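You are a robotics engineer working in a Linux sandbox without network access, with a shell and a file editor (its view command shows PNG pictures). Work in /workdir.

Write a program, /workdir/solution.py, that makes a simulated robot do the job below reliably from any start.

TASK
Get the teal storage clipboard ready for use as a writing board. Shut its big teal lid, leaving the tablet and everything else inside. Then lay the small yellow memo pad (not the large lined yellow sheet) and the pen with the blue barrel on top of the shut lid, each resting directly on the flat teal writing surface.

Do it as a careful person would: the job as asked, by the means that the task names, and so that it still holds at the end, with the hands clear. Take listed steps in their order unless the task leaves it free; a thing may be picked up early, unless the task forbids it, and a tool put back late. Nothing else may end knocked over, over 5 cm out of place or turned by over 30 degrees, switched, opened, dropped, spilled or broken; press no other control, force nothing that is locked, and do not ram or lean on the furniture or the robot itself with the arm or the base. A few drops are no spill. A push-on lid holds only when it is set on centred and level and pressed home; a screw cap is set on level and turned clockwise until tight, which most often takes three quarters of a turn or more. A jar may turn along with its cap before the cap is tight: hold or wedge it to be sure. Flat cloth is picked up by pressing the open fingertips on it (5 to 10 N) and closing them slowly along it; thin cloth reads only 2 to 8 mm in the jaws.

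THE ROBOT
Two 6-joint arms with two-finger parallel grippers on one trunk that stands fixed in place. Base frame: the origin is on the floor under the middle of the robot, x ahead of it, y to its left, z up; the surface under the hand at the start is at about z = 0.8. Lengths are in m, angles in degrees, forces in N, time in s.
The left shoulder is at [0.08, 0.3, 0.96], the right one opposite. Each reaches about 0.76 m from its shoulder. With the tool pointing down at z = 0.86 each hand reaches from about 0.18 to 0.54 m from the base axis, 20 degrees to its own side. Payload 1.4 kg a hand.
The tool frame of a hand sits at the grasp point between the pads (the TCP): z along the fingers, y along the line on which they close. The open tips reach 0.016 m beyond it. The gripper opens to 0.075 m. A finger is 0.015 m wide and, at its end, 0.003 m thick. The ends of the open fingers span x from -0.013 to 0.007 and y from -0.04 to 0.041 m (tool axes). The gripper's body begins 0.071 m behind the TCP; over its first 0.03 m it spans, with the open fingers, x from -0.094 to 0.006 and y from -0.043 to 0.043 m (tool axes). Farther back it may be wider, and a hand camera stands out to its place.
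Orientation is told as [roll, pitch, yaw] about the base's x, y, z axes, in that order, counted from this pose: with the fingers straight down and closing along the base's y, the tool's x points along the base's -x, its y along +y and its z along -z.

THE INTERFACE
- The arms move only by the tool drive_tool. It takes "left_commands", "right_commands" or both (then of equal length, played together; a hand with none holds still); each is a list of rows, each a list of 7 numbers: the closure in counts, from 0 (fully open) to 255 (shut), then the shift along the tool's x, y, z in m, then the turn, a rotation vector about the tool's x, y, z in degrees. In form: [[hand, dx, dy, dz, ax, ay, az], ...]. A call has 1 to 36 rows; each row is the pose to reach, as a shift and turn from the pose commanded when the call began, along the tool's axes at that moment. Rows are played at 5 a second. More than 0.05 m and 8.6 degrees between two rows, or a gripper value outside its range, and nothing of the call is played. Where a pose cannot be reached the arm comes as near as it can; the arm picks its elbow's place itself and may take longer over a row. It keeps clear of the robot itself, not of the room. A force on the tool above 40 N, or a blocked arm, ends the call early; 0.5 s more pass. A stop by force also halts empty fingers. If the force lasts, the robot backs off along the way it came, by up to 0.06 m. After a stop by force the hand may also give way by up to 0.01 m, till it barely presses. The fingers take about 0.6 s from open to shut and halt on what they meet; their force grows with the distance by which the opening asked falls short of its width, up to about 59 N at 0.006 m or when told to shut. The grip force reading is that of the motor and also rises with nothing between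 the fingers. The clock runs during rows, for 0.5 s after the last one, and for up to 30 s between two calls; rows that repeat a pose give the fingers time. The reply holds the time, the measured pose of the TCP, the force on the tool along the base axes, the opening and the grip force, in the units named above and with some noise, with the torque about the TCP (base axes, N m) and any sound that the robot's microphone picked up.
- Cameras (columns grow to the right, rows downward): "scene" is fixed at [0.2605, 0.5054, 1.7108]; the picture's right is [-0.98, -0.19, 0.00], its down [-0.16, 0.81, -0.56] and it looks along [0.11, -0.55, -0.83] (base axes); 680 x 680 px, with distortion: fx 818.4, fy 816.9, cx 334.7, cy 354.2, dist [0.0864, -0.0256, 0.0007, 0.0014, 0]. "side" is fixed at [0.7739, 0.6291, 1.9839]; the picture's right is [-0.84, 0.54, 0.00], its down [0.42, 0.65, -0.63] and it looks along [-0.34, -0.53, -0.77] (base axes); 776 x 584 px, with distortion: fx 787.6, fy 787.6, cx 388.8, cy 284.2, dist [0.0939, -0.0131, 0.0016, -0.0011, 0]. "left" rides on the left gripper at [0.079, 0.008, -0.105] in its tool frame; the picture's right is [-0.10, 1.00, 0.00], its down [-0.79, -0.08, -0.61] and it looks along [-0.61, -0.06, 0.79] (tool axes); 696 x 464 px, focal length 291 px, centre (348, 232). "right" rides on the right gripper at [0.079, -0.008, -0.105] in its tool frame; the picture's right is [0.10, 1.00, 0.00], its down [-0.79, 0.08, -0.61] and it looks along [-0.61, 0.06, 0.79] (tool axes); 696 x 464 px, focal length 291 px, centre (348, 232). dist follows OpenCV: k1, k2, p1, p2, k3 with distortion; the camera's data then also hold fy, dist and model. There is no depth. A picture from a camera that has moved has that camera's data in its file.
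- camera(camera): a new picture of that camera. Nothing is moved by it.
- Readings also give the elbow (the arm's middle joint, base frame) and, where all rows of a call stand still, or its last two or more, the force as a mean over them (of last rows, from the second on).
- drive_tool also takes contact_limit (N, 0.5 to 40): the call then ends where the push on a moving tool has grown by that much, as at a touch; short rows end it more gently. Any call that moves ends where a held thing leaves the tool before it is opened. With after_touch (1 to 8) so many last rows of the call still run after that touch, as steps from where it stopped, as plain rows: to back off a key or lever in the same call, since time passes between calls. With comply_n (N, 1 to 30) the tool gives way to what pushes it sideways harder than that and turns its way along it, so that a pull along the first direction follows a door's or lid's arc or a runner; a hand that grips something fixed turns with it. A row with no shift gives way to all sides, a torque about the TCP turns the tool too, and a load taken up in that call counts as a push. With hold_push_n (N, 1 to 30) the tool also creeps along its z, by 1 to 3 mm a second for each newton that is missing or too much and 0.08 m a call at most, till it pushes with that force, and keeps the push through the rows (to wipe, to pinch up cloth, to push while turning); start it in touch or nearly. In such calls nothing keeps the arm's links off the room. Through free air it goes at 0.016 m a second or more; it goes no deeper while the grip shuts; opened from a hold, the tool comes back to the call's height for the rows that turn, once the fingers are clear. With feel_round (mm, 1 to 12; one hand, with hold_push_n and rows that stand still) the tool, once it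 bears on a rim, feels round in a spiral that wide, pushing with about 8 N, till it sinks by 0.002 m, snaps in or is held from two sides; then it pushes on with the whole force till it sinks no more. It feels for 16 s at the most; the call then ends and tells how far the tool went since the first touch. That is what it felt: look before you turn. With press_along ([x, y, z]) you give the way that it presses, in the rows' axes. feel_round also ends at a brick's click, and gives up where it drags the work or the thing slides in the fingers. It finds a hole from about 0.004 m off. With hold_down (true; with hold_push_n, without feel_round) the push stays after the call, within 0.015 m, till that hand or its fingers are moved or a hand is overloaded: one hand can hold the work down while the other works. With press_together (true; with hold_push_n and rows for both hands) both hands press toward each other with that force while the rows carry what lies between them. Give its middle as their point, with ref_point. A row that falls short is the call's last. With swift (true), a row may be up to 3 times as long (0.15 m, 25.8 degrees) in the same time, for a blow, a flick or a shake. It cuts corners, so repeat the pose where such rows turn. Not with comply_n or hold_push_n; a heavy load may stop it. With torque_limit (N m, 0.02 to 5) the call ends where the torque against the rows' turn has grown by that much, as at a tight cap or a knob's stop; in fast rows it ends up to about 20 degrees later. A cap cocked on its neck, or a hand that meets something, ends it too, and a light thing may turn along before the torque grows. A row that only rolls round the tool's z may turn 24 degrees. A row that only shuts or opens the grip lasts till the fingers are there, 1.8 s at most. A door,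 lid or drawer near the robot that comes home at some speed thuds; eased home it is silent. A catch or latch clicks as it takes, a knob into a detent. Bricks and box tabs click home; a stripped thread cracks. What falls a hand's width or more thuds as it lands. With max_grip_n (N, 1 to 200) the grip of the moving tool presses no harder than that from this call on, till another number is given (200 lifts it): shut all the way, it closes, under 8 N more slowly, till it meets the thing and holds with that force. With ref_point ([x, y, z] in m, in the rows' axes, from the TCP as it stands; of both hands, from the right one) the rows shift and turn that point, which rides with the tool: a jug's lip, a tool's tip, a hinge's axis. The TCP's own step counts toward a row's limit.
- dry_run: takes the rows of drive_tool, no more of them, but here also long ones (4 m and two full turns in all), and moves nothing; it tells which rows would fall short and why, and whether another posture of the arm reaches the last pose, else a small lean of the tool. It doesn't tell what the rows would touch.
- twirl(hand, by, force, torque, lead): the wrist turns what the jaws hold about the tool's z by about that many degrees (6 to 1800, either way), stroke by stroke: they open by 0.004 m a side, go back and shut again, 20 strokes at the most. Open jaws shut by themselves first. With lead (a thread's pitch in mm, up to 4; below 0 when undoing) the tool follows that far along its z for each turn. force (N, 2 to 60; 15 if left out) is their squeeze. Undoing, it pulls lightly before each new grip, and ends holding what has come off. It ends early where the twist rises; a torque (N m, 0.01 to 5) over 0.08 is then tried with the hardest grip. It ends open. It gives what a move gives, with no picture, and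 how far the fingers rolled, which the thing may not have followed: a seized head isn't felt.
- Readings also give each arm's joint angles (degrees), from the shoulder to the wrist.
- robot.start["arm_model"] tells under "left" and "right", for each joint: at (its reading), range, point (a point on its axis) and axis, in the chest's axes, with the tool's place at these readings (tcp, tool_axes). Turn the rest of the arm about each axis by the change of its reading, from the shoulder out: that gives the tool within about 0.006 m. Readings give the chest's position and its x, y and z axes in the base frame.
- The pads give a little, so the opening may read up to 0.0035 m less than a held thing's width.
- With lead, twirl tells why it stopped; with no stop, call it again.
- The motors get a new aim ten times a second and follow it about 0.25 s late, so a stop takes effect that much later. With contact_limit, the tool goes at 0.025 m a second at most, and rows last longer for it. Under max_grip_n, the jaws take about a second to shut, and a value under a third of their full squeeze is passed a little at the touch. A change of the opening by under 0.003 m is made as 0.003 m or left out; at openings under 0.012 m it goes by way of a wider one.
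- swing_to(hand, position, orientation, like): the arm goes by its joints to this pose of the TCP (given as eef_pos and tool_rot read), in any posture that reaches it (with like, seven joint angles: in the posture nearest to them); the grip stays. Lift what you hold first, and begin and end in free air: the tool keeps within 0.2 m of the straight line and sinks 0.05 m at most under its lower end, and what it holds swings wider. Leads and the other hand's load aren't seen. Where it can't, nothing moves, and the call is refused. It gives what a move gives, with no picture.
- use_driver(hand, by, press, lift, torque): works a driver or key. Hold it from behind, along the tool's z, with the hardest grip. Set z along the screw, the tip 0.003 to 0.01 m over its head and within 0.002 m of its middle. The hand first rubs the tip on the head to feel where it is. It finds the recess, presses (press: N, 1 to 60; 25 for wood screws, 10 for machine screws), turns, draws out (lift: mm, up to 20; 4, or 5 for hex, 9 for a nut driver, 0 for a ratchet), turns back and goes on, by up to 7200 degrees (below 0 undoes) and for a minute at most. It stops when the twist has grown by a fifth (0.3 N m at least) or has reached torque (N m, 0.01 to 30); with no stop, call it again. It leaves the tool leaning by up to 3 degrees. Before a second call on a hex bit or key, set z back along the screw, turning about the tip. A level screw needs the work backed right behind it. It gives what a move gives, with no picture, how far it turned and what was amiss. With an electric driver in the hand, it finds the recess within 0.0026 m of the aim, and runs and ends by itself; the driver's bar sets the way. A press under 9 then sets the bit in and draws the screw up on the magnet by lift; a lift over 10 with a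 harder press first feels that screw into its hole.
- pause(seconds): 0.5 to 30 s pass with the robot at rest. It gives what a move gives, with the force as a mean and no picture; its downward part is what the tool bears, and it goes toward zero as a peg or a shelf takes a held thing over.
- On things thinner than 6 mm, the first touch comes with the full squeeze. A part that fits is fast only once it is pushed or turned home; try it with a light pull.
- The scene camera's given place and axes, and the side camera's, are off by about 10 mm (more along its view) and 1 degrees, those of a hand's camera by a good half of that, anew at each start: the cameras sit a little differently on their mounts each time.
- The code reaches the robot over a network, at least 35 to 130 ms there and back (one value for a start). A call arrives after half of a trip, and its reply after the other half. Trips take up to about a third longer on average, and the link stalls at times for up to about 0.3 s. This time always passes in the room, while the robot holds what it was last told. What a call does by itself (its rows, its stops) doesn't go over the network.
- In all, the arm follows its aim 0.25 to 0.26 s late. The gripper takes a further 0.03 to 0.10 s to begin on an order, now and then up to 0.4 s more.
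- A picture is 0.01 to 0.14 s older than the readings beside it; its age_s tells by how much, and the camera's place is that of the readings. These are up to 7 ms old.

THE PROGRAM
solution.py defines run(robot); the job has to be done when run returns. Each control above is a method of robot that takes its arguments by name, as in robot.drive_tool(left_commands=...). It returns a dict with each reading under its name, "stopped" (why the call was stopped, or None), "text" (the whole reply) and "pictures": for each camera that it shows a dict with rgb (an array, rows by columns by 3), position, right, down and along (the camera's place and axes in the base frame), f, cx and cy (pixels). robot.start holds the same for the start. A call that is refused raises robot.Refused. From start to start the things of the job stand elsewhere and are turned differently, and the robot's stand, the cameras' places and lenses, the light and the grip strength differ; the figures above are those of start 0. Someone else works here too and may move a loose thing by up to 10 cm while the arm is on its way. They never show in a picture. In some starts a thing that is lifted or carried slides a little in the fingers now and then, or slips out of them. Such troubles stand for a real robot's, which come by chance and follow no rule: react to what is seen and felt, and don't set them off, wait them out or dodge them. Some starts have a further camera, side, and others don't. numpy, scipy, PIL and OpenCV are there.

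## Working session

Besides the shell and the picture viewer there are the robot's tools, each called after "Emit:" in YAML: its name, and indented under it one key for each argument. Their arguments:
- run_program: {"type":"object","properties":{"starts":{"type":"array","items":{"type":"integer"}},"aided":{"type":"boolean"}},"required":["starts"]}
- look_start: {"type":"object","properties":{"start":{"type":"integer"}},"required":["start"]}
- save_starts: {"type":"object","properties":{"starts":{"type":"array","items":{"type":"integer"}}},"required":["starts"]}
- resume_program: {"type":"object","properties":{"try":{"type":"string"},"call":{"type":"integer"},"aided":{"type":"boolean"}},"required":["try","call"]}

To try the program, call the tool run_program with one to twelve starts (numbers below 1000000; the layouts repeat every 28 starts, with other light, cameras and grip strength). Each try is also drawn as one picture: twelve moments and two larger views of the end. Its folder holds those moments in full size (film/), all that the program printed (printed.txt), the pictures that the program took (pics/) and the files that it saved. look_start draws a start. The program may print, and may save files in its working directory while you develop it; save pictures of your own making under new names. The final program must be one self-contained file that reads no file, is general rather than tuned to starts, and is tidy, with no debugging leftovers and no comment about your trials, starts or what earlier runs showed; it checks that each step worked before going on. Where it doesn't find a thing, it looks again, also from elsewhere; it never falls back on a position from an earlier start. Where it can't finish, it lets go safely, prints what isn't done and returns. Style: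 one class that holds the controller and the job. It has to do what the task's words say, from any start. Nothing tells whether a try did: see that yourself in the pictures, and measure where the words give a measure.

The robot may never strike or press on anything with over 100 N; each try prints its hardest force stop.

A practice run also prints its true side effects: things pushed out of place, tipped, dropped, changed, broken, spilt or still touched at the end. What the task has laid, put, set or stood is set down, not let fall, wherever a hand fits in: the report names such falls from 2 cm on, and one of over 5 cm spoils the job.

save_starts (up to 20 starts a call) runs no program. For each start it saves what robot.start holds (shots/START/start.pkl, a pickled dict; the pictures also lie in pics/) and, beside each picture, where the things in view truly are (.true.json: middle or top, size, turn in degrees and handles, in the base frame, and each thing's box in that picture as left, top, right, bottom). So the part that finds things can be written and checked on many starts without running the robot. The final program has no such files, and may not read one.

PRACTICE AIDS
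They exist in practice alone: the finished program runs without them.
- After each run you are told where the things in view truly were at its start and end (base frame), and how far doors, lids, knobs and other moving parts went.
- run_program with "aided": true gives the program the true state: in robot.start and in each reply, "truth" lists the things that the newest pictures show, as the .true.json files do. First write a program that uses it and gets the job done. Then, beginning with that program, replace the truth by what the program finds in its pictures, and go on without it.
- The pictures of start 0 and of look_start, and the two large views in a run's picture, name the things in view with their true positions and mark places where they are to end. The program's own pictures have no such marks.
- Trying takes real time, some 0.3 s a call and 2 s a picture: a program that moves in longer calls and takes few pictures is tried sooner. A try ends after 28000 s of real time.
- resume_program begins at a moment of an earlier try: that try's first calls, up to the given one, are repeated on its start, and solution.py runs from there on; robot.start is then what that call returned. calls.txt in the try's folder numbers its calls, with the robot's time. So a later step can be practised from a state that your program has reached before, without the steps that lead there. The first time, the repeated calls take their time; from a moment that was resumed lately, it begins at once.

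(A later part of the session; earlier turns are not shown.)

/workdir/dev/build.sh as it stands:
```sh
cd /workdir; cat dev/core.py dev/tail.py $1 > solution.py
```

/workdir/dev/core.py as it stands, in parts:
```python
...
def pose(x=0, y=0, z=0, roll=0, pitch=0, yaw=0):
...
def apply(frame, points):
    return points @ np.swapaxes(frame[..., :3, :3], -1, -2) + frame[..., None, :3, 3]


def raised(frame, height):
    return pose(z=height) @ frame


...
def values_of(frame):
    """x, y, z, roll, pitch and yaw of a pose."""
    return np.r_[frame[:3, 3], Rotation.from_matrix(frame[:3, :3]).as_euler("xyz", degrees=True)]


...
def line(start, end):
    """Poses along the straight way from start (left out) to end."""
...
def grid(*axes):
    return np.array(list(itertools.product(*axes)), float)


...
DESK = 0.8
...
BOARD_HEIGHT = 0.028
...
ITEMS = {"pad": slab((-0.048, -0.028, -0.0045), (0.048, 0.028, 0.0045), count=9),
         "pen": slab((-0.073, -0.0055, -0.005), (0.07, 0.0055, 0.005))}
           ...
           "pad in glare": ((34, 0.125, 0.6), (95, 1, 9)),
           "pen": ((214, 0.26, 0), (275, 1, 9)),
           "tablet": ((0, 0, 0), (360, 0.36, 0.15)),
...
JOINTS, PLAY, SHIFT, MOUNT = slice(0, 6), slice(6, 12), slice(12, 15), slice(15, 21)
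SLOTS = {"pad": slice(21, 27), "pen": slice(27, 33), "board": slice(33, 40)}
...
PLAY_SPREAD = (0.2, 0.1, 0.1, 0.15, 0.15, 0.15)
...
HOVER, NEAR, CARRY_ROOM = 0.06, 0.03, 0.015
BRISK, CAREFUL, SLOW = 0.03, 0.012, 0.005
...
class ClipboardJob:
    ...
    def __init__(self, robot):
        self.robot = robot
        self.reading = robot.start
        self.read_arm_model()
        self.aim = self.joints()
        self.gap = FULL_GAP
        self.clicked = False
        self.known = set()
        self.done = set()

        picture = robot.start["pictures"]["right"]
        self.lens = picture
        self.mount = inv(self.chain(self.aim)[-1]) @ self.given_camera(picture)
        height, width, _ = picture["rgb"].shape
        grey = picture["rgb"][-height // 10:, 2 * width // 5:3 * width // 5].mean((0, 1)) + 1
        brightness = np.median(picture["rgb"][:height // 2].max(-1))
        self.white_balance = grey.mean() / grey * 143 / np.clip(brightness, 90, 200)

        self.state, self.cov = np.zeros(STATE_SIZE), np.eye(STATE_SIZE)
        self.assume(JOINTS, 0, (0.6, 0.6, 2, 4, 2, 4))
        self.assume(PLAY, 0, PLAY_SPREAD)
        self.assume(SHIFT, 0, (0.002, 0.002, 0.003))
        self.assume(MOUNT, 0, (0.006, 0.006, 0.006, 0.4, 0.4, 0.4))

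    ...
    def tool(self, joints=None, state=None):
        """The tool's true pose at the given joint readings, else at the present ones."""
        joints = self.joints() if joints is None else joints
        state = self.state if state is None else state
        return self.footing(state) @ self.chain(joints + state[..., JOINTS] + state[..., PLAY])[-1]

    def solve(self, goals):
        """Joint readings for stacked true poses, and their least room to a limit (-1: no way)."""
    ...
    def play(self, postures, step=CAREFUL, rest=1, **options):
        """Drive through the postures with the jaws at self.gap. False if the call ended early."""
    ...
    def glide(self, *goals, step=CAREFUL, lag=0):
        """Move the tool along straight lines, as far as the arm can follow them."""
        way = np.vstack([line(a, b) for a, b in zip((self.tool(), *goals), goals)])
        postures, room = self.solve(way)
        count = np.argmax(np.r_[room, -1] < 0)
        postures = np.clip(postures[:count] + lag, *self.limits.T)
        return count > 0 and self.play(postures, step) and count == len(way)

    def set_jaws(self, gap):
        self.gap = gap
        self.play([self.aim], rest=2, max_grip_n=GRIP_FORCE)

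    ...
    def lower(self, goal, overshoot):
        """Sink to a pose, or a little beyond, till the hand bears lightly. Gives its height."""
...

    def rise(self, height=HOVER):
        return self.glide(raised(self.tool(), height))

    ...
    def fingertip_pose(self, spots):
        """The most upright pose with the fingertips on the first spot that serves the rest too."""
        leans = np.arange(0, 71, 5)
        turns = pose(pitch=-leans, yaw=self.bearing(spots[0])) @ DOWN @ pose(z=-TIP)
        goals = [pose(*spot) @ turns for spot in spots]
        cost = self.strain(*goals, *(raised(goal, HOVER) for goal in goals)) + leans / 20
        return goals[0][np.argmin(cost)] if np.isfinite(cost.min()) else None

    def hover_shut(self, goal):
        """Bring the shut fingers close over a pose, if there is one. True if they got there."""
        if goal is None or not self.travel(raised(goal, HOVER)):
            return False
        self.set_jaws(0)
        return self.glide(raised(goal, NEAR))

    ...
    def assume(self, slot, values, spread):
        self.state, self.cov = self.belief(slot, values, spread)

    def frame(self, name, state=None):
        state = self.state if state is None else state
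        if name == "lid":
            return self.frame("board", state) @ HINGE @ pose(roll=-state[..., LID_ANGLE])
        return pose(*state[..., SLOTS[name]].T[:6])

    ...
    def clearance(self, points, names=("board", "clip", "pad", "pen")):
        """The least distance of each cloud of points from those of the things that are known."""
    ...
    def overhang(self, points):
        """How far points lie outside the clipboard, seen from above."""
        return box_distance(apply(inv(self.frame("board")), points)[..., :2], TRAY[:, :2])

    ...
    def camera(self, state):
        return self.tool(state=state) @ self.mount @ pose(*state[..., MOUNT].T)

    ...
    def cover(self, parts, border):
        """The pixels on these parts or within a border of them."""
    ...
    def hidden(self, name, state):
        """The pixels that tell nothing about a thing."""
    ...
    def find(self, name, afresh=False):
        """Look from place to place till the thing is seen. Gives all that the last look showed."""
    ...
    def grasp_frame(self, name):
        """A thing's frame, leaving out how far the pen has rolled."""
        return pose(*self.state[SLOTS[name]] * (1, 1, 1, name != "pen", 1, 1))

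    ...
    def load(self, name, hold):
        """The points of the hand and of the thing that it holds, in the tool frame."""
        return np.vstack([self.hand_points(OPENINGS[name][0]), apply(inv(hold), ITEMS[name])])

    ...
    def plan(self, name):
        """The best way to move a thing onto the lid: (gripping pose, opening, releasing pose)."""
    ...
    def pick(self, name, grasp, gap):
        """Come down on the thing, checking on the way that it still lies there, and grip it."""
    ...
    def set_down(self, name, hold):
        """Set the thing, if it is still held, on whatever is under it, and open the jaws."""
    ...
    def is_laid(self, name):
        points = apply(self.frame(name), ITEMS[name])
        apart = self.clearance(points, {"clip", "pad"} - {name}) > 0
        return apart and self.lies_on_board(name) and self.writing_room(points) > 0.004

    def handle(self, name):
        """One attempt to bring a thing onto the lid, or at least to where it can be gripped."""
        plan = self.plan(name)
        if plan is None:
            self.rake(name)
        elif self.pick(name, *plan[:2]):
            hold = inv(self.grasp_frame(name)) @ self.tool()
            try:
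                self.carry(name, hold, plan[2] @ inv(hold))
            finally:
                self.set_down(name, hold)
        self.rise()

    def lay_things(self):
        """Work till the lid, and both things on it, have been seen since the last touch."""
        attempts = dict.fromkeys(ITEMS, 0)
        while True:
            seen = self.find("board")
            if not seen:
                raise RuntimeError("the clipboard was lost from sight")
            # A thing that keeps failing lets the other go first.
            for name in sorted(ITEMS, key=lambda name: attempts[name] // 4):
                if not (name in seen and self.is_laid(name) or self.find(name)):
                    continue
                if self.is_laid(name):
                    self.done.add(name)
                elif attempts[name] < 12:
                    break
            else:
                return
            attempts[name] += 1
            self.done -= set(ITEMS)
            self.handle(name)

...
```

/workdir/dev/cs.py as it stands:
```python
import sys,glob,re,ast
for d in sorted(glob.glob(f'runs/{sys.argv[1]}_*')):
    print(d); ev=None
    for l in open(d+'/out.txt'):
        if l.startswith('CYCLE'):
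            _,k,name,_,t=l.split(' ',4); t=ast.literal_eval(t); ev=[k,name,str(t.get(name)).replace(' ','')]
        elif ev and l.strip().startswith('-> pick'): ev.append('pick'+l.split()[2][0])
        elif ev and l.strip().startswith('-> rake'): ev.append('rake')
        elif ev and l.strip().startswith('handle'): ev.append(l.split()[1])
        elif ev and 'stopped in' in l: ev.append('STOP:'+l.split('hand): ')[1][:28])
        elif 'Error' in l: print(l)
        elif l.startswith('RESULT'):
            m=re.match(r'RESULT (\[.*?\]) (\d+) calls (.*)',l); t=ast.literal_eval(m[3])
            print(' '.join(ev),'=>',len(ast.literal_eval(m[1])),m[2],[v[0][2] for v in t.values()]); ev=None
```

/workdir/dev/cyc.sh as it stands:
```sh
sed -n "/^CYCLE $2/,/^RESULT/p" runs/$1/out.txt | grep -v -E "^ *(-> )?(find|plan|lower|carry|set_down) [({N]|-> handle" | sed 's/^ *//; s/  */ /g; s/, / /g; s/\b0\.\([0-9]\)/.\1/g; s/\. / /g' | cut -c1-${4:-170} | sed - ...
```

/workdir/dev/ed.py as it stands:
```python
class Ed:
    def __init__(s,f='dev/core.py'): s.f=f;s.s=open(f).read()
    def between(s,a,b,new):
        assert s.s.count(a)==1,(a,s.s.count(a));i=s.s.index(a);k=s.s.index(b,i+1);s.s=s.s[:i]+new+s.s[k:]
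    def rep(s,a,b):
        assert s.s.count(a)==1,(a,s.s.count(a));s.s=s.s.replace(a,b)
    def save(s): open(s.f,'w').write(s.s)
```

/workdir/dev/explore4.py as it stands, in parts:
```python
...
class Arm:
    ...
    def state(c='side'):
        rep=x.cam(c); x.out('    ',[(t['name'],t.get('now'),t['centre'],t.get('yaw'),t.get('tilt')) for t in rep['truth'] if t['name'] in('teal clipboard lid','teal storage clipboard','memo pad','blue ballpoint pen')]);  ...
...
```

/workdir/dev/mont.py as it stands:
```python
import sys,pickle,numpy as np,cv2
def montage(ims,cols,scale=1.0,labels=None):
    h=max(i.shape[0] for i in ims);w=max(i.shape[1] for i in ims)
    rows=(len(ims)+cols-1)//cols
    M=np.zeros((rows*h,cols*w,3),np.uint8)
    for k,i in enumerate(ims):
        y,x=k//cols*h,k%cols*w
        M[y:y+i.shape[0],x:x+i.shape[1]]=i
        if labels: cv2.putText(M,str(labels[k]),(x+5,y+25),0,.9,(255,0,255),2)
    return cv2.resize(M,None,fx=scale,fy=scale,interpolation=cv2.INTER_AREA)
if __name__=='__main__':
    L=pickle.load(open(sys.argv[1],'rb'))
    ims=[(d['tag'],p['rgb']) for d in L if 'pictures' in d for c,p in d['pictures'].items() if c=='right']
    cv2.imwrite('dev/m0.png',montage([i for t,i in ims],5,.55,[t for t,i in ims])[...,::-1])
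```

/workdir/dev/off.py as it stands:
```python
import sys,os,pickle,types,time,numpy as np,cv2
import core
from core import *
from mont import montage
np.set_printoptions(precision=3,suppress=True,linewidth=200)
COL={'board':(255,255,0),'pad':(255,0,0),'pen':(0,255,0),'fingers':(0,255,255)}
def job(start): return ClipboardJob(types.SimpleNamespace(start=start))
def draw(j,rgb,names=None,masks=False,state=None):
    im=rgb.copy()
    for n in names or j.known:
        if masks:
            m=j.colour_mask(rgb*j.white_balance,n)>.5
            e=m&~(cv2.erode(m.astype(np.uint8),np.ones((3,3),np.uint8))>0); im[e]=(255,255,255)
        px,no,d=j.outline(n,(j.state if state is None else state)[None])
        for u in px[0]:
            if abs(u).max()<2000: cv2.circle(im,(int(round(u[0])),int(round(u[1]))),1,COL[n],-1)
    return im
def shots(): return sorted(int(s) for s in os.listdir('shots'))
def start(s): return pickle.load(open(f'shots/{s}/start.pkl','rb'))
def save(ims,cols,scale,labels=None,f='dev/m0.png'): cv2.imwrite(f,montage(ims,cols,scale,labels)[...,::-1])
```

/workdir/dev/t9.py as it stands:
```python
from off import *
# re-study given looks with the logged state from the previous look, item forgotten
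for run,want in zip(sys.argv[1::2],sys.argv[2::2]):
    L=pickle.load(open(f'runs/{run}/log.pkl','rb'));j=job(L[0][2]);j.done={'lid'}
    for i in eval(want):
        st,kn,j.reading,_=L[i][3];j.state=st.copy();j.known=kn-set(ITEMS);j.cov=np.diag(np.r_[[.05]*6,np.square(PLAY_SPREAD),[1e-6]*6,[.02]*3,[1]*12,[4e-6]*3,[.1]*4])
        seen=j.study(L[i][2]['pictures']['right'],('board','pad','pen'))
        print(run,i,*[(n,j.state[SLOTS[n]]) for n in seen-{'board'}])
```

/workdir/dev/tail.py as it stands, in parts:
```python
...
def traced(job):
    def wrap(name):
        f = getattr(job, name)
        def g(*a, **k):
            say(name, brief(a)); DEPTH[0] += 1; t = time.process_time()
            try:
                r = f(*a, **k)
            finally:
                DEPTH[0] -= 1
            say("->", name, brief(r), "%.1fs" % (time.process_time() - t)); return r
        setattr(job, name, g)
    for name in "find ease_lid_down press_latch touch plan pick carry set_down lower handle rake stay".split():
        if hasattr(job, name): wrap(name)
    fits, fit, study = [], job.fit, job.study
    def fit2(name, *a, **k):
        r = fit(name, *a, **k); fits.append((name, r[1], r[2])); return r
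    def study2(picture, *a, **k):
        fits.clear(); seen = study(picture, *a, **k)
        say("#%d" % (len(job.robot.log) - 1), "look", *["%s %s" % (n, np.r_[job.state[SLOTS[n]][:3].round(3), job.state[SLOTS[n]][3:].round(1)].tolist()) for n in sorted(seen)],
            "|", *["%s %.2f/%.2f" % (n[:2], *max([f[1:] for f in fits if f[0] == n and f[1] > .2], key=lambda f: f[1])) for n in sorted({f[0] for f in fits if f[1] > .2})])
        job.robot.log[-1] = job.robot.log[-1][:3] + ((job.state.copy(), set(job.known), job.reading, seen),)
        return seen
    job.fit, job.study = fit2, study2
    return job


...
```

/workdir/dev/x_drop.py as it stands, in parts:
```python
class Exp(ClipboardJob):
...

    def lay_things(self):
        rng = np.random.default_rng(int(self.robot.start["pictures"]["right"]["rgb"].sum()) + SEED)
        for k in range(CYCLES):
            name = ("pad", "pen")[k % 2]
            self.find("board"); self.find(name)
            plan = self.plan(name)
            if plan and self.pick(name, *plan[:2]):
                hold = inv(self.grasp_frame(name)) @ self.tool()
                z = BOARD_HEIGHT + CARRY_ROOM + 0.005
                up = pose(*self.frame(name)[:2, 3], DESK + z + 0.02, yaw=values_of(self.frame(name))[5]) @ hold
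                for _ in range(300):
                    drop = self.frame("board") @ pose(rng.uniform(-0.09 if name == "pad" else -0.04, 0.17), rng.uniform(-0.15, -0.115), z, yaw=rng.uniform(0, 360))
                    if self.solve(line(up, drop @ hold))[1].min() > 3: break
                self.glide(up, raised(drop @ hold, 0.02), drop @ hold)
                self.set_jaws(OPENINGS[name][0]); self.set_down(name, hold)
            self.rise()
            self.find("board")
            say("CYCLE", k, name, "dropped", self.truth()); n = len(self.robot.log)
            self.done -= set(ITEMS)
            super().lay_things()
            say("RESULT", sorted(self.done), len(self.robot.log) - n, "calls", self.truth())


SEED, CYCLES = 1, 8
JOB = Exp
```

View /workdir/dev/m0.png

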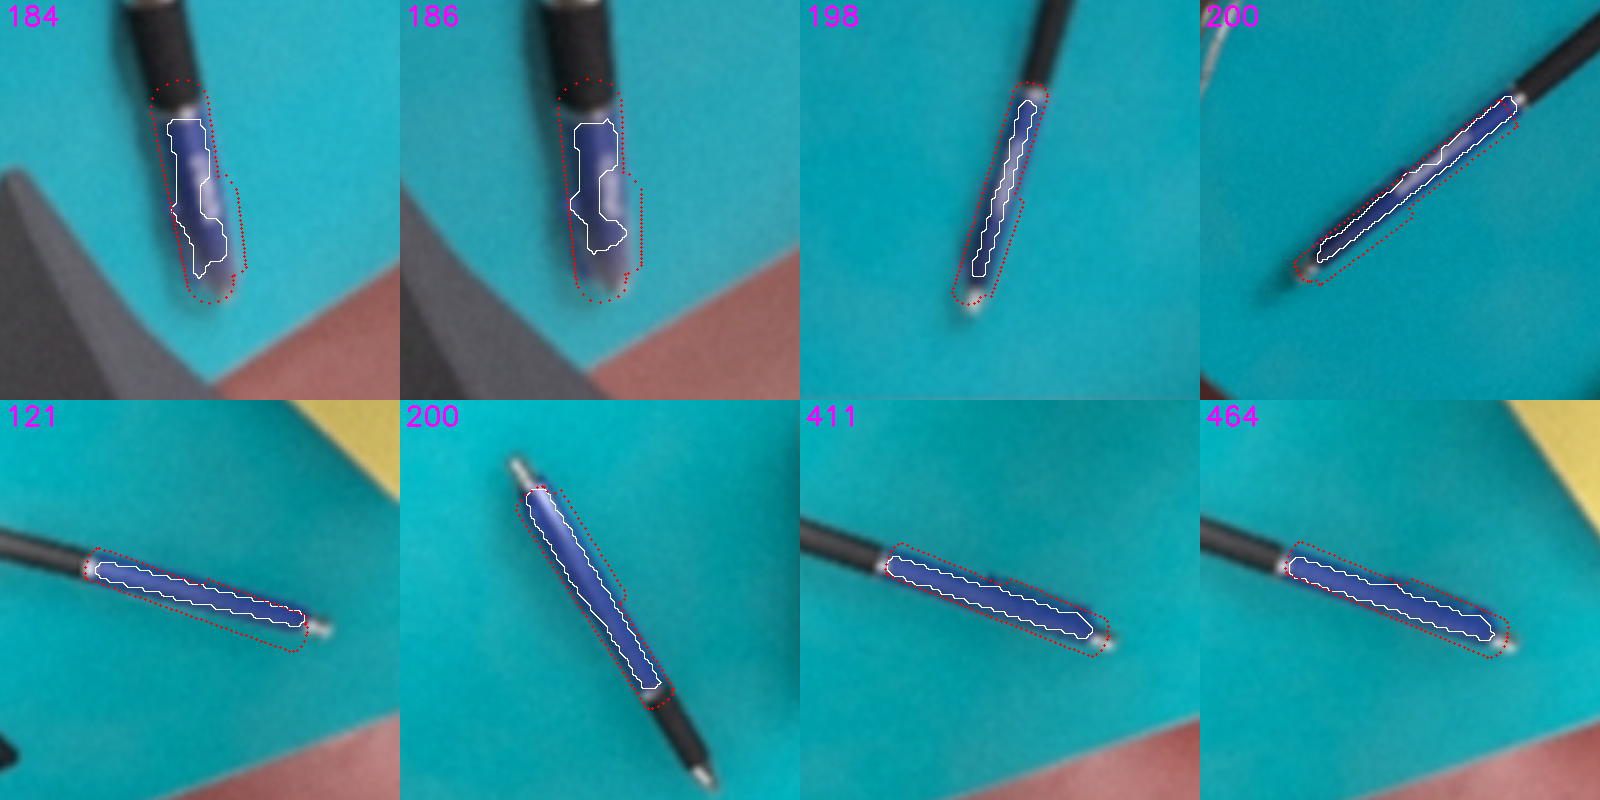

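```bash
cd /workdir && cat > dev/t10.py <<'E'
from off import *
import glob
o=[]
for d in sorted(glob.glob('runs/0*')):
    try: L=pickle.load(open(d+'/log.pkl','rb')); j=job(L[0][2])
    except Exception: continue
    v=[]
    for i,(n,kw,rep,x) in enumerate(L[:100]):
        if x and len(x[0])==40 and 'board' in x[3] and x[0][39]<5 and i<50:
            j.state,j.known,j.reading,seen=x
            rgb=rep['pictures']['right']['rgb']*j.white_balance
            m=j.cover([(inv(j.camera(j.state))@j.frame('board'),grid((0,.11),(-.1,.1),[.028]))],0)&~j.hidden('pad',j.state)
            if m.sum()<500: continue
            h=cv2.cvtColor(cv2.GaussianBlur((rgb/255).astype(np.float32),(0,0),.8)+.08,cv2.COLOR_RGB2HSV)[m][:,0]
            v.append(np.percentile(h,[50,99]))
    if v: o.append('%s %.0f/%.0f'%(d[14:],*np.max(v,0)))
print(', '.join(o))
import json
o=[]
for s in shots():
    st=start(s); j=job(st)
    r=[]
    for c,wb in (('right',j.white_balance),('scene',1)):
        rgb=st['pictures'][c]['rgb']*wb
        h=cv2.cvtColor(cv2.GaussianBlur((rgb/255).astype(np.float32),(0,0),.8)+.08,cv2.COLOR_RGB2HSV)
        m=cv2.erode(cv2.inRange(h,(150,.45,0),(220,1,9)),np.ones((5,5),np.uint8))>0
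        r.append(np.percentile(h[m][:,0],98) if m.sum()>50 else 0)
    o.append(r)
print(np.sort(np.array(o).round().astype(int),0).T)
E
python3 dev/t10.py
```

```text
0 181/182, 1 183/183, 3 182/183, 4 182/183, 5 182/183, 8 180/181, 9 179/181, 4 182/183, 5 182/182, 9 180/182, 30 184/184, 34 178/181, 35 181/183, 38 183/184, 40 174/175, 41 180/181, 58 182/183, 65 183/184, 58 182/183, 65 183/184, 33 182/183, 68 182/183
[[183 184 184 184 184 184 184 184 184 184 184 184 184 184 184 184 185 185 185 185 185 185 185 185 185 185 185 185 185 185 185 185 185 185 185 185 185 185 185 185 185 185 185 186 186 186 186 186 186
  186 186 186 187 191]
 [182 184 184 184 185 185 186 187 187 187 187 188 188 188 188 188 188 188 188 188 189 189 189 189 190 190 190 190 190 190 190 190 191 191 191 191 191 192 192 192 192 192 192 192 192 192 193 193 193
  193 196 197 198 208]]
```

```bash
cd /workdir && sed -i 's/"pen": ((214, 0.26, 0)/"pen": ((201, 0.26, 0)/' dev/core.py && cat dev/bench.py && python3 dev/t9.py 013_start68 '[184,186,198,200]' 012_start65 '[121,200,411,464]' | sed "s/('pad'[^)]*))//"
```

```text
from off import *
import json,glob
def truth(s):
    out={}
    for f in glob.glob(f'shots/{s%28}/pics/*.true.json'):
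        for x in json.load(open(f))['things']:
            if x['name']=='teal storage clipboard': out['board']=np.r_[x['centre'][:2],x['yaw']+90]
            if x['name']=='memo pad' and x['centre'][2]<.806: out['pad']=np.r_[x['centre'][:2],x['yaw']]
            if x['name']=='blue ballpoint pen': out['pen']=np.r_[x['centre'][:2],x['yaw']]
    return out
def replay(run,cls=ClipboardJob,upto=999,verbose=True):
    L=pickle.load(open(f'runs/{run}/log.pkl','rb'));j=cls(types.SimpleNamespace(start=L[0][2]));T=truth(int(run.split('start')[1]))
    fits=[];fit=j.fit
    def fit2(n,*a,**k):
        r=fit(n,*a,**k);fits.append((n,r[1],r[2]));return r
    j.fit=fit2;res=[];ims=[]
    for i,(n,kw,rep,x) in enumerate(L):
        if i>upto: break
        if isinstance(rep,str): continue
        if n!='camera':
            j.note(rep) if i else None
            if i>20 and .003<rep['right_finger_gap']<.06 and kw.get('right_commands',[[0]])[0][0]==255 and 'max_grip_n' in kw: break
        if x:
            fits.clear();seen=j.study(rep['pictures']['right'],[] if i==0 else ('board',*ITEMS) if j.clicked else ['board']);s=''
            for nm in ('fingers','board','pad','pen'):
                f=[q[1:] for q in fits if q[0]==nm and q[1]>.2]
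                if nm in seen:
                    e=j.state[SLOTS[nm]][[0,1,5]]-T[nm];e[2]=(e[2]+90)%180-90
                    s+=' %s(%.0f,%.0f,%.1f%s)'%(nm[:2],e[0]*1e3,e[1]*1e3,e[2],',L%.1f'%j.state[LID_ANGLE] if nm=='board' else '');res.append((run,i,nm,*e))
                elif f: s+=' -'+nm[:2]
                if f: s+='%.2f/%.2f'%max(f,key=lambda q:q[1])
            if verbose: print('  #%d'%i,s)
            ims.append((i,j.state.copy(),set(j.known),j.reading,rep['pictures']['right']['rgb']))
    if verbose: print('  ',j.state[JOINTS],j.state[SHIFT]*1e3,j.state[MOUNT]*(1e3,1e3,1e3,1,1,1))
    return j,res,ims
if __name__=='__main__':
    for r in sys.argv[1:]:
        print(r);replay(r)
013_start68 184  ('pen', array([   0.421,    0.009,    0.833,    0.002,   -0.003, -108.883]))
013_start68 186 
013_start68 198  ('pen', array([   0.419,    0.004,    0.833,   -0.009,   -0.002, -108.44 ]))
013_start68 200  ('pen', array([   0.418,   -0.005,    0.833,    0.005,   -0.011, -109.108]))
012_start65 121  ('pen', array([  0.441,   0.025,   0.805,  -0.01 ,  -0.005, -54.933]))
012_start65 200  ('pen', array([  0.404,  -0.002,   0.833,   0.007,   0.012, 115.68 ]))
012_start65 411  ('pen', array([  0.397,   0.001,   0.833,  -0.008,  -0.029, -57.423]))
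012_start65 464  ('pen', array([  0.398,   0.004,   0.833,  -0.007,  -0.027, -57.135]))
```

```bash
cd /workdir && cat > dev/e1.py <<'E'
from ed import Ed
e=Ed()
e.rep('''        if self.clearance(points, ["board"]) < -0.007:
            return False
''','''        if np.maximum(self.overhang(points), points[:, 2] - DESK - BOARD_HEIGHT).min() < -0.007:
            return False
''')
e.save()
E
python3 dev/e1.py; nproc; cat > dev/t4.py <<'E'
from off import *
from multiprocessing import Pool
def one(a):
    name,x,y=a
    j=job(start(0));j.known={'board',name};j.done={'lid'}
    j.state[SLOTS['board']]=(.371,-.002,.8,0,0,-1,0)
    if name=='pen': j.known.add('pad');j.state[SLOTS['pad']]=(.3,0,.8325,0,0,90)
    s=''
    for yaw in range(0,180,30):
        j.state[SLOTS[name]]=(x,y,.805,0,0,yaw)
        if j.clearance(apply(j.frame(name),ITEMS[name]),['board'])<0.002: s+=' ';continue
        p=j.plan(name)
        s+='o' if p else 'r' if j.fingertip_pose([np.array([x,y,.81])]) is not None else 'X'
    return s
if __name__=='__main__':
    xs=np.arange(.27,.76,.06);ys=(.1,0,-.1,-.15,-.2,-.3,-.4,-.48)
    with Pool(8) as P:
        for name in ITEMS:
            r=P.map(one,[(name,x,y) for y in ys for x in xs]);print(name,xs.round(2))
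            for k,y in enumerate(ys): print('%5.2f'%y,'|'.join(r[k*len(xs):(k+1)*len(xs)]))
E
OMP_NUM_THREADS=1 OPENBLAS_NUM_THREADS=1 timeout 550 python3 dev/t4.py
```

```text
2
pad [0.27 0.33 0.39 0.45 0.51 0.57 0.63 0.69 0.75]
 0.10       |      |      |      |      |      |rrrrrr|rrrrrr|XXXXXX
 0.00       |      |      |      |      |      |rrrrrr|rrrrrr|rrrrrr
-0.10       |      |      |      |      |      |rrrrrr|rrrrrr|rrrrrr
-0.15 r     |      |      |      |      | rr   |rrrrrr|rrrrrr|rrrrrr
-0.20 oooooo|oooooo|oooooo|oooooo|oooooo|oooooo|ooorro|orrrrr|rrrrrr
-0.30 oooooo|oooooo|oooooo|oooooo|oooooo|oooooo|oooroo|oorrro|rrrrrr
-0.40 oooooo|oooooo|oooooo|oooooo|oooooo|oooooo|oorroo|oorrro|rrrrrr
-0.48 oooooo|oooooo|oooooo|oooooo|oooooo|oooooo|oorroo|orrrro|rrrrrr
pen [0.27 0.33 0.39 0.45 0.51 0.57 0.63 0.69 0.75]
 0.10       |      |      |      |      |   r  |rrrrrr|rrrrrr|XXXXXX
 0.00       |      |      |      |      |   o  |rorrrr|rrrrrr|rrrrrr
-0.10       |      |      |      |      |  ro  |rrrrro|orrrrr|rrrrrr
-0.15 o     |o     |o     |o     |o     |orro  |rrrroo|orrrro|rrrrrr
-0.20 oooooo|oooooo|ooo oo|oooooo|oooooo|oooooo|oorooo|orrroo|rrrrrr
-0.30 oooooo|oooooo|oooooo|oooooo|oooooo|oooooo|oooooo|ororoo|rrrrrr
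-0.40 oooooo|oooooo|oooooo|oooooo|oooooo|oooooo|oooooo|ororoo|rrrrrr
-0.48 oooooo|oooooo|oooooo|oooooo|oooooo|oooooo|oooooo|oorroo|rrrrrr
```

```bash
cd /workdir && python3 - <<'E'
s=open('dev/x_drop.py').read()
a=s.index("                for _ in range(300):"); b=s.index("            self.rise()")
s=s[:a]+'''                for _ in range(300):
                    drop = pose(rng.uniform(0.66, 0.73), rng.uniform(-0.36, -0.1), DESK + z, yaw=rng.uniform(0, 360))
                    if k >= 4: drop = pose(rng.uniform(0.33, 0.5), rng.uniform(-0.45, -0.36), DESK + z, yaw=rng.uniform(0, 360))
                    if self.solve(line(up, drop @ hold))[1].min() > 3 and self.solve(raised(drop @ hold, [-0.045]))[1].min() > 3: break
                self.glide(up, raised(drop @ hold, 0.02), drop @ hold)
                self.set_down(name, hold)
                self.refuse = k < 4
'''+s[b:]
s=s.replace("    def lay_things","    refuse = False\n\n    def plan(self, name):\n        refuse, self.refuse = self.refuse, False\n        return None if refuse else super().plan(name)\n\n    def lay_things")
s=s.replace("SEED, CYCLES = 1, 8","SEED, CYCLES = 1, 6")
open('dev/x_far.py','w').write(s)
E
sh dev/build.sh dev/x_far.py
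```

```text
(no output)
```

Emit:
run_program:
  starts: [29,94]
  aided: true

```text
start 29: the program ran to its end; ended at 732 s after 388 calls; force stops 0; side effects: none; picture: runs/014_start29/film.png
truly, at the start (base frame, m): teal clipboard lid middle [0.499, 0.132, 0.941], turned to 91.0 degrees (shut 0.0, open 110.0); memo pad middle [0.554, -0.192, 0.804], turned -174.0 degrees; teal clipboard writing board top [0.485, 0.134, 0.941], turned 89.0 degrees; blue ballpoint pen middle [0.555, -0.355, 0.805], turned -6.0 degrees; blue pen button middle [0.486, -0.349, 0.805], slid to -0.0 (shut 0.0, open 0.005); visit form middle [0.495, -0.492, 0.8], its own corners [[0.359, -0.379, 0.8], [0.352, -0.595, 0.801], [0.631, -0.605, 0.8], [0.638, -0.389, 0.8]], 100% lying open; memo pad middle [0.363, -0.059, 0.807], turned -91.0 degrees; teal clipboard latch middle [0.475, 0.121, 1.063], turned to -0.0 degrees (shut 0.0, open 30.0); tablet volume-down key middle [0.557, -0.094, 0.812], slid to -0.0 (shut 0.0, open 0.001); teal clipboard clip middle [0.621, 0.135, 0.941], turned to -0.0 degrees (shut 0.0, open 50.0); lab request pad middle [0.475, 0.565, 0.805], turned -84.0 degrees; tablet volume-up key middle [0.579, -0.094, 0.812], slid to -0.0 (shut 0.0, open 0.001); tablet power key middle [0.617, -0.094, 0.812], slid to -0.0 (shut 0.0, open 0.001); black ballpoint pen middle [0.32, -0.011, 0.808], turned -90.0 degrees; teal storage clipboard middle [0.471, -0.002, 0.814], turned -91.0 degrees; teal clipboard pen flap middle [0.308, 0.0, 0.825], turned to -0.0 degrees (shut 0.0, open 91.0)
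truly, at the end (base frame, m): teal clipboard lid middle [0.496, -0.003, 0.826], turned to -0.0 degrees (shut 0.0, open 110.0); memo pad middle [0.461, -0.045, 0.832], turned -92.0 degrees; teal clipboard writing board top [0.483, -0.002, 0.828], turned -91.0 degrees; blue ballpoint pen middle [0.381, -0.011, 0.833], turned -90.0 degrees; lab request pad middle [0.475, 0.565, 0.805], turned -84.0 degrees; teal clipboard latch middle [0.471, -0.124, 0.812], turned to -0.0 degrees (shut 0.0, open 30.0); visit form middle [0.484, -0.486, 0.801], its own corners [[0.344, -0.379, 0.805], [0.345, -0.594, 0.801], [0.623, -0.593, 0.8], [0.623, -0.377, 0.8]], 100% lying open; memo pad middle [0.362, -0.059, 0.807], turned -91.0 degrees; touch stylus middle [0.301, -0.021, 0.807], turned 88.0 degrees; teal clipboard pen flap middle [0.307, 0.001, 0.825], turned to -0.0 degrees (shut 0.0, open 91.0); black ballpoint pen middle [0.32, -0.01, 0.808], turned -90.0 degrees; teal storage clipboard middle [0.471, -0.002, 0.814], turned -91.0 degrees; screen cloth middle [0.442, 0.74, 0.801], its own corners [[0.362, 0.815, 0.801], [0.369, 0.67, 0.801], [0.514, 0.67, 0.801], [0.507, 0.814, 0.801]], 100% lying open; left top drawer middle [0.544, 0.602, 0.653], slid to 0.0 (shut 0.0, open 0.42); teal clipboard clip middle [0.618, -0.005, 0.831], turned to -0.0 degrees (shut 0.0, open 50.0); rubber stamp middle [0.68, 0.635, 0.839], turned -82.0 degrees
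truly, parts that move: teal clipboard lid turns from 0 (shut) to 110 (open) degrees: 91 at the start, -0 to 91 on the way, -0 at the end; blue pen button slides from 0 (shut) to 5 (open) mm: -0 at the start, -0 to -0 on the way, -0 at the end; teal clipboard latch turns from 0 (shut) to 30 (open) degrees: -0 at the start, -0 to 5.7 on the way, -0 at the end; tablet volume-down key slides from 0 (shut) to 1 (open) mm: -0 at the start, -0 to -0 on the way, -0 at the end; teal clipboard clip turns from 0 (shut) to 50 (open) degrees: -0 at the start, -0 to -0 on the way, -0 at the end; tablet volume-up key slides from 0 (shut) to 1 (open) mm: -0 at the start, -0 to -0 on the way, -0 at the end; tablet power key slides from 0 (shut) to 1 (open) mm: -0 at the start, -0 to -0 on the way, -0 at the end; teal clipboard pen flap turns from 0 (shut) to 91 (open) degrees: -0 at the start, -0 to -0 on the way, -0 at the end
The clipboard is ready.

start 94: the program ran to its end; ended at 561 s after 326 calls; force stops 0; side effects: visit form was pushed out of place; picture: runs/014_start94/film.png
truly, at the start (base frame, m): teal clipboard lid middle [0.449, 0.132, 0.941], turned to 91.0 degrees (shut 0.0, open 110.0); memo pad middle [0.35, -0.227, 0.804], turned -165.0 degrees; teal clipboard writing board top [0.435, 0.134, 0.941], turned 89.0 degrees; blue ballpoint pen middle [0.447, -0.219, 0.805], turned 92.0 degrees; blue pen button middle [0.451, -0.289, 0.805], slid to -0.0 (shut 0.0, open 0.005); visit form middle [0.445, -0.492, 0.8], its own corners [[0.309, -0.379, 0.8], [0.302, -0.595, 0.801], [0.581, -0.605, 0.8], [0.588, -0.389, 0.8]], 100% lying open; teal clipboard clip middle [0.571, 0.135, 0.941], turned to -0.0 degrees (shut 0.0, open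 50.0); tablet volume-down key middle [0.507, -0.094, 0.812], slid to -0.0 (shut 0.0, open 0.001); teal clipboard latch middle [0.425, 0.121, 1.063], turned to -0.0 degrees (shut 0.0, open 30.0); tablet volume-up key middle [0.529, -0.094, 0.812], slid to -0.0 (shut 0.0, open 0.001); memo pad middle [0.313, -0.059, 0.807], turned -91.0 degrees; tablet power key middle [0.567, -0.094, 0.812], slid to -0.0 (shut 0.0, open 0.001); lab request pad middle [0.425, 0.565, 0.805], turned -84.0 degrees; black pen button middle [0.269, 0.059, 0.808], slid to -0.0 (shut 0.0, open 0.005); teal storage clipboard middle [0.421, -0.002, 0.814], turned -91.0 degrees; tablet middle [0.47, -0.002, 0.81], turned -90.0 degrees
truly, at the end (base frame, m): teal clipboard lid middle [0.446, -0.003, 0.826], turned to -0.0 degrees (shut 0.0, open 110.0); memo pad middle [0.35, -0.024, 0.832], turned 83.0 degrees; teal clipboard writing board top [0.433, -0.003, 0.828], turned -91.0 degrees; blue ballpoint pen middle [0.443, -0.01, 0.836], turned 67.0 degrees; lab request pad middle [0.425, 0.565, 0.805], turned -84.0 degrees; teal clipboard latch middle [0.421, -0.124, 0.812], turned to -0.0 degrees (shut 0.0, open 30.0); blue pen button middle [0.415, -0.074, 0.837], slid to -0.0 (shut 0.0, open 0.005); visit form middle [0.519, -0.062, 0.832], its own corners [[0.386, 0.032, 0.846], [0.391, -0.178, 0.809], [0.667, -0.152, 0.807], [0.645, 0.06, 0.833]], 98% lying open; memo pad middle [0.313, -0.059, 0.807], turned -91.0 degrees; teal storage clipboard middle [0.421, -0.002, 0.814], turned -91.0 degrees; tablet middle [0.47, -0.002, 0.81], turned -90.0 degrees; touch stylus middle [0.251, -0.021, 0.807], turned 88.0 degrees; black ballpoint pen middle [0.27, -0.01, 0.808], turned -90.0 degrees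; teal clipboard pen flap middle [0.258, 0.001, 0.825], turned to -0.0 degrees (shut 0.0, open 91.0); black pen button middle [0.269, 0.059, 0.808], slid to -0.0 (shut 0.0, open 0.005); rubber stamp middle [0.63, 0.635, 0.839], turned -82.0 degrees
truly, parts that move: teal clipboard lid turns from 0 (shut) to 110 (open) degrees: 91 at the start, -0 to 91 on the way, -0 at the end; blue pen button slides from 0 (shut) to 5 (open) mm: -0 at the start, -0 to -0 on the way, -0 at the end; teal clipboard clip turns from 0 (shut) to 50 (open) degrees: -0 at the start, -0 to -0 on the way, -0 at the end; tablet volume-down key slides from 0 (shut) to 1 (open) mm: -0 at the start, -0 to -0 on the way, -0 at the end; teal clipboard latch turns from 0 (shut) to 30 (open) degrees: -0 at the start, -0 to 9.9 on the way, -0 at the end; tablet volume-up key slides from 0 (shut) to 1 (open) mm: -0 at the start, -0 to -0 on the way, -0 at the end; tablet power key slides from 0 (shut) to 1 (open) mm: -0 at the start, -0 to -0 on the way, -0 at the end; black pen button slides from 0 (shut) to 5 (open) mm: -0 at the start, -0 to -0 on the way, -0 at the end
The clipboard is ready.
```

```bash
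cd /workdir && python3 dev/cs.py 014; for k in 4 5; do sh dev/cyc.sh 014_start94 $k 1,60 220 | grep -B7 -A4 -- "-> pick" | cut -c1-120; done; sh dev/cyc.sh 014_start29 5 1,60 220 | grep -B7 -A2 -- "-> pick" | cut -c1-120
```

```text
runs/014_start29
0 pad ([0.552,-0.191,0.804],-174.0,0) (pad) rake (pad) pickT (pen) pickT => 3 63 [0.832, 0.833]
1 pen ([0.547,-0.084,0.833],86.0,0) (pen) rake (pen) pickT => 3 39 [0.832, 0.833]
2 pad ([0.505,-0.076,0.832],-71.0,0) (pad) rake => 3 15 [0.832, 0.833]
3 pen ([0.674,-0.301,0.805],25.0,149) (pen) rake (pen) pickT => 3 41 [0.832, 0.833]
4 pad ([0.377,-0.422,0.805],-106.0,0) (pad) pickT => 3 26 [0.832, 0.833]
5 pen ([0.404,-0.427,0.805],-90.0,180) (pen) pickT => 3 27 [0.832, 0.833]
runs/014_start94
0 pad ([0.513,-0.239,0.804],-138.0,0) (pad) rake (pad) pickT (pen) pickT => 3 66 [0.832, 0.833]
1 pen ([0.478,-0.025,0.833],70.0,0) => 3 2 [0.832, 0.833]
2 pad ([0.346,-0.006,0.832],-92.0,0) => 3 2 [0.832, 0.833]
3 pen ([0.526,-0.055,0.833],91.0,0) (pen) rake (pen) pickT => 3 41 [0.832, 0.833]
4 pad ([0.446,-0.411,0.805],99.0,0) (pad) pickT => 3 26 [0.832, 0.833]
5 pen ([0.346,-0.417,0.805],72.0,0) (pen) pickT => 3 28 [0.832, 0.836]
#254 look pad [.445 -.412 .805 .0 .0 98.8] | pa 1.00/.97
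#255 d 6 <[ .445 -.413 .827] [-0 -0 99.]> low .8116 F [-.2 1.0 1.9] gap .0751 
#256 d 4 <[ .445 -.412 .817] [-0 -0 99.]> low .8011 F [-.2 .3 3.9] gap .0751 
#257 d 2 <[ .445 -.413 .817] [-0 0 99.]> low .8012 F [1.2 -.2 5.2] gap .0751 
#258 d 2 <[ .445 -.412 .817] [ 0 0 99.]> low .8012 F [.2 .7 4.2] gap .0751 
-> lower .0010 .1s
#259 d 3 <[ .444 -.414 .817] [ 0 0 99.]> low .8010 F [.0 -.2 2.7] gap .0547 
-> pick True .5s
#260 d 6 <[ .44 -.413 .852] [ 1 0 99.]> low .8358 F [-2.5 .3 -2.9] gap .0547 
#261 d 2 <[ .447 -.413 .861] [-0 0 99.]> low .8454 F [1.0 .0 -3.3] gap .0547 
#262 d 35 <[ .349 -.022 .862] [ 0 0 84.]> low .8458 F [-3.4 -4.0 -.7] gap .0547 
#263 d 2 <[ .349 -.021 .861] [ 0 0 84.]> low .8450 F [.0 -2.6 .9] gap .0547 
#305 look pen [.344 -.421 .805 .0 .0 72.4] | pe 1.00/.91
#306 d 6 <[ .343 -.423 .828] [ -0 -10 72.]> low .8119 F [-.5 .1 2.3] gap .033 
#307 d 4 <[ .344 -.423 .818] [ 0 -10 72.]> low .8017 F [.5 .3 5.1] gap .033 
#308 d 2 <[ .343 -.423 .818] [ 0 -10 72.]> low .8013 F [1.1 .1 7.2] gap .033 
#309 d 2 <[ .344 -.423 .818] [ 0 -10 72.]> low .8017 F [.8 .5 5.1] gap .033 
-> lower .0018 .1s
#310 d 3 <[ .344 -.424 .818] [ -0 -10 72.]> low .8017 F [-1.4 .7 3.0] gap .0095 
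-> pick True .6s
#311 d 6 <[ .342 -.423 .856] [ 1 -10 72.]> low .8397 F [.1 -.5 -2.0] gap .0095 
#312 d 2 <[ .344 -.424 .864] [ -0 -10 72.]> low .8473 F [2.3 -.4 -1.6] gap .0095 
#313 d 19 <[ .387 -.202 .864] [ -0 -10 72.]> low .8475 F [-3.6 -1.8 -1.4] gap .0095 
#314 d 18 <[ .429 -.005 .865] [ -0 -11 72.]> low .8483 F [-8.4 -8.5 -1.1] gap .0095 
#368 look pen [.403 -.422 .805 180.0 -.1 -90.3] | pe 1.00/.84
#369 d 6 <[ .403 -.422 .828] [-0 -0 90.]> low .8119 F [.1 1.2 2.6] gap .0359 
#370 d 4 <[ .405 -.422 .817] [-0 -0 90.]> low .8014 F [-.8 1.2 4.1] gap .0359 
#371 d 2 <[ .405 -.423 .817] [-0 0 90.]> low .8014 F [.3 .8 6.4] gap .0359 
#372 d 2 <[ .405 -.423 .817] [-0 0 90.]> low .8014 F [.0 1.1 4.6] gap .0359 
-> lower .0019 .1s
#373 d 3 <[ .404 -.424 .817] [-0 0 89.]> low .8013 F [-2.6 2.0 2.1] gap .0092 
-> pick True .7s
#374 d 6 <[ .4 -.422 .854] [ 1 0 90.]> low .8383 F [-.3 .9 -2.6] gap .0092 
#375 d 2 <[ .404 -.423 .861] [-0 0 89.]> low .8453 F [.0 1.0 -2.6] gap .0092 
```

View /workdir/runs/014_start94/film.png

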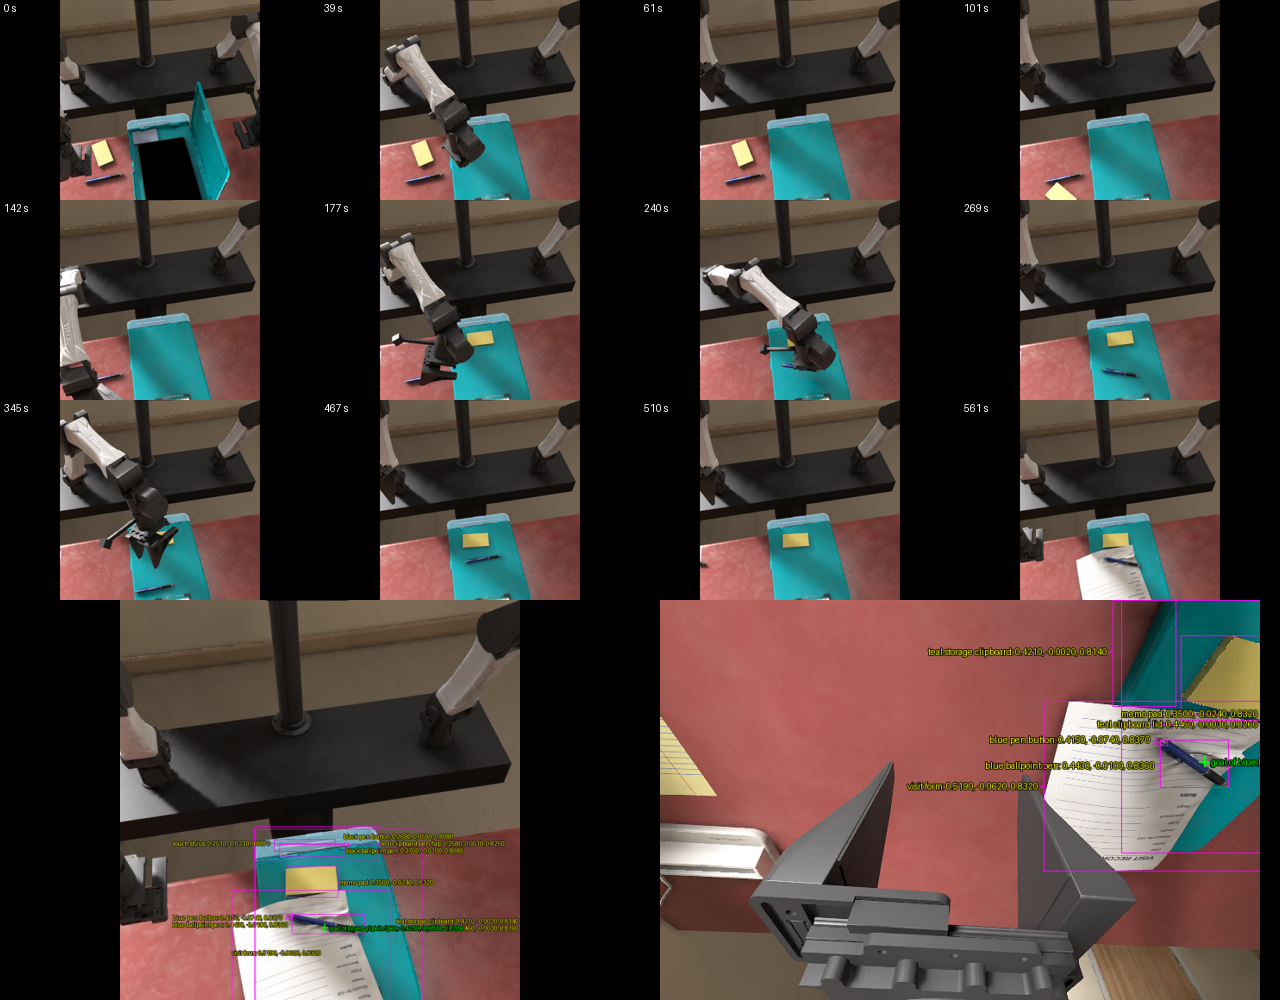

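```bash
cd /workdir && cat > dev/e1.py <<'E'
from ed import Ed
e=Ed()
e.rep('''    def rise(self, height=HOVER):''','''    def lift_off(self):
        """Raise the fingertips just clear of what they bear on, so that they pinch no paper."""
        start, lag = self.tool(), self.lag()
        for posture in self.solve(raised(start, np.arange(0.003, 0.02, 0.0012)))[0]:
            if not self.play([posture + lag], SLOW) or self.tool()[2, 3] > start[2, 3] + 0.001:
                break

    def rise(self, height=HOVER):''')
e.rep('''            return False
        self.set_jaws(0)
        if not self.holds''','''            return False
        if borne:
            self.lift_off()
        self.set_jaws(0)
        if not self.holds''')
e.rep('''        self.assume(PLAY, 0, PLAY_SPREAD)
        return seen
''','''        self.on_teal.update({name: self.has_teal_round(name, masks) for name in seen & set(ITEMS)})
        self.assume(PLAY, 0, PLAY_SPREAD)
        return seen

    def has_teal_round(self, name, masks):
        parts = self.parts(name, self.state)
        ring = self.cover(parts, 14) & ~self.cover(parts, 6) & ~self.hidden(name, self.state)
        return masks["board"][ring].sum() > 0.4 * ring.sum()
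''')
e.rep('''        self.done = set()
''','''        self.on_teal = dict.fromkeys(ITEMS, False)
        self.done = set()
''')
e.rep('''                if self.is_laid(name):
                    self.done.add(name)
                elif attempts[name] < 12:
                    break
''','''                if not self.is_laid(name):
                    if attempts[name] < 12:
                        break
                elif self.on_teal[name]:
                    self.done.add(name)
''')
e.save()
s=open('dev/x_far.py').read()
a=s.index("            plan = self.plan(name)"); b=s.index("            self.rise()")
s=s[:a]+'''            plan = self.plan(name)
            if plan and self.pick(name, *plan[:2]):
                hold = inv(self.grasp_frame(name)) @ self.tool()
                z = BOARD_HEIGHT + CARRY_ROOM + 0.005
                up = pose(*self.frame(name)[:2, 3], DESK + z + 0.02, yaw=values_of(self.frame(name))[5]) @ hold
                bx, by = self.frame("board")[:2, 3]
                for _ in range(300):
                    drop = pose(rng.uniform(0.5, 0.6), rng.uniform(-0.3, -0.22) + by, DESK + z, yaw=rng.choice((90, -90)) + rng.uniform(-20, 20))
                    if k >= 2: drop = pose(bx + rng.uniform(-0.07, 0.1), by + rng.uniform(-0.44, -0.37), DESK + z, yaw=rng.uniform(0, 360))
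                    if self.solve(line(up, drop @ hold))[1].min() > 3 and self.solve(raised(drop @ hold, [-0.045]))[1].min() > 3: break
                self.glide(up, raised(drop @ hold, 0.02), drop @ hold)
                self.set_down(name, hold)
                if k < 2:
                    self.rise(); self.find(name)
                    top = self.frame(name)[:3, 3] + (0, 0, 0.005); way = np.array([0.72 - top[0], 0, 0])
                    goal = self.fingertip_pose([top, top + way])
                    if self.hover_shut(goal):
                        self.lower(goal, 0.013)
                        self.glide(pose(*way) @ raised(self.tool(), -0.004), step=SLOW, lag=self.lag())
'''+s[b:]
s=s.replace("SEED, CYCLES = 1, 6","SEED, CYCLES = 1, 8")
open('dev/x_far.py','w').write(s)
E
python3 dev/e1.py; sed -i 's/ rake stay"/ rake stay lift_off"/' dev/tail.py; sh dev/build.sh dev/x_far.py
```

```text
(no output)
```

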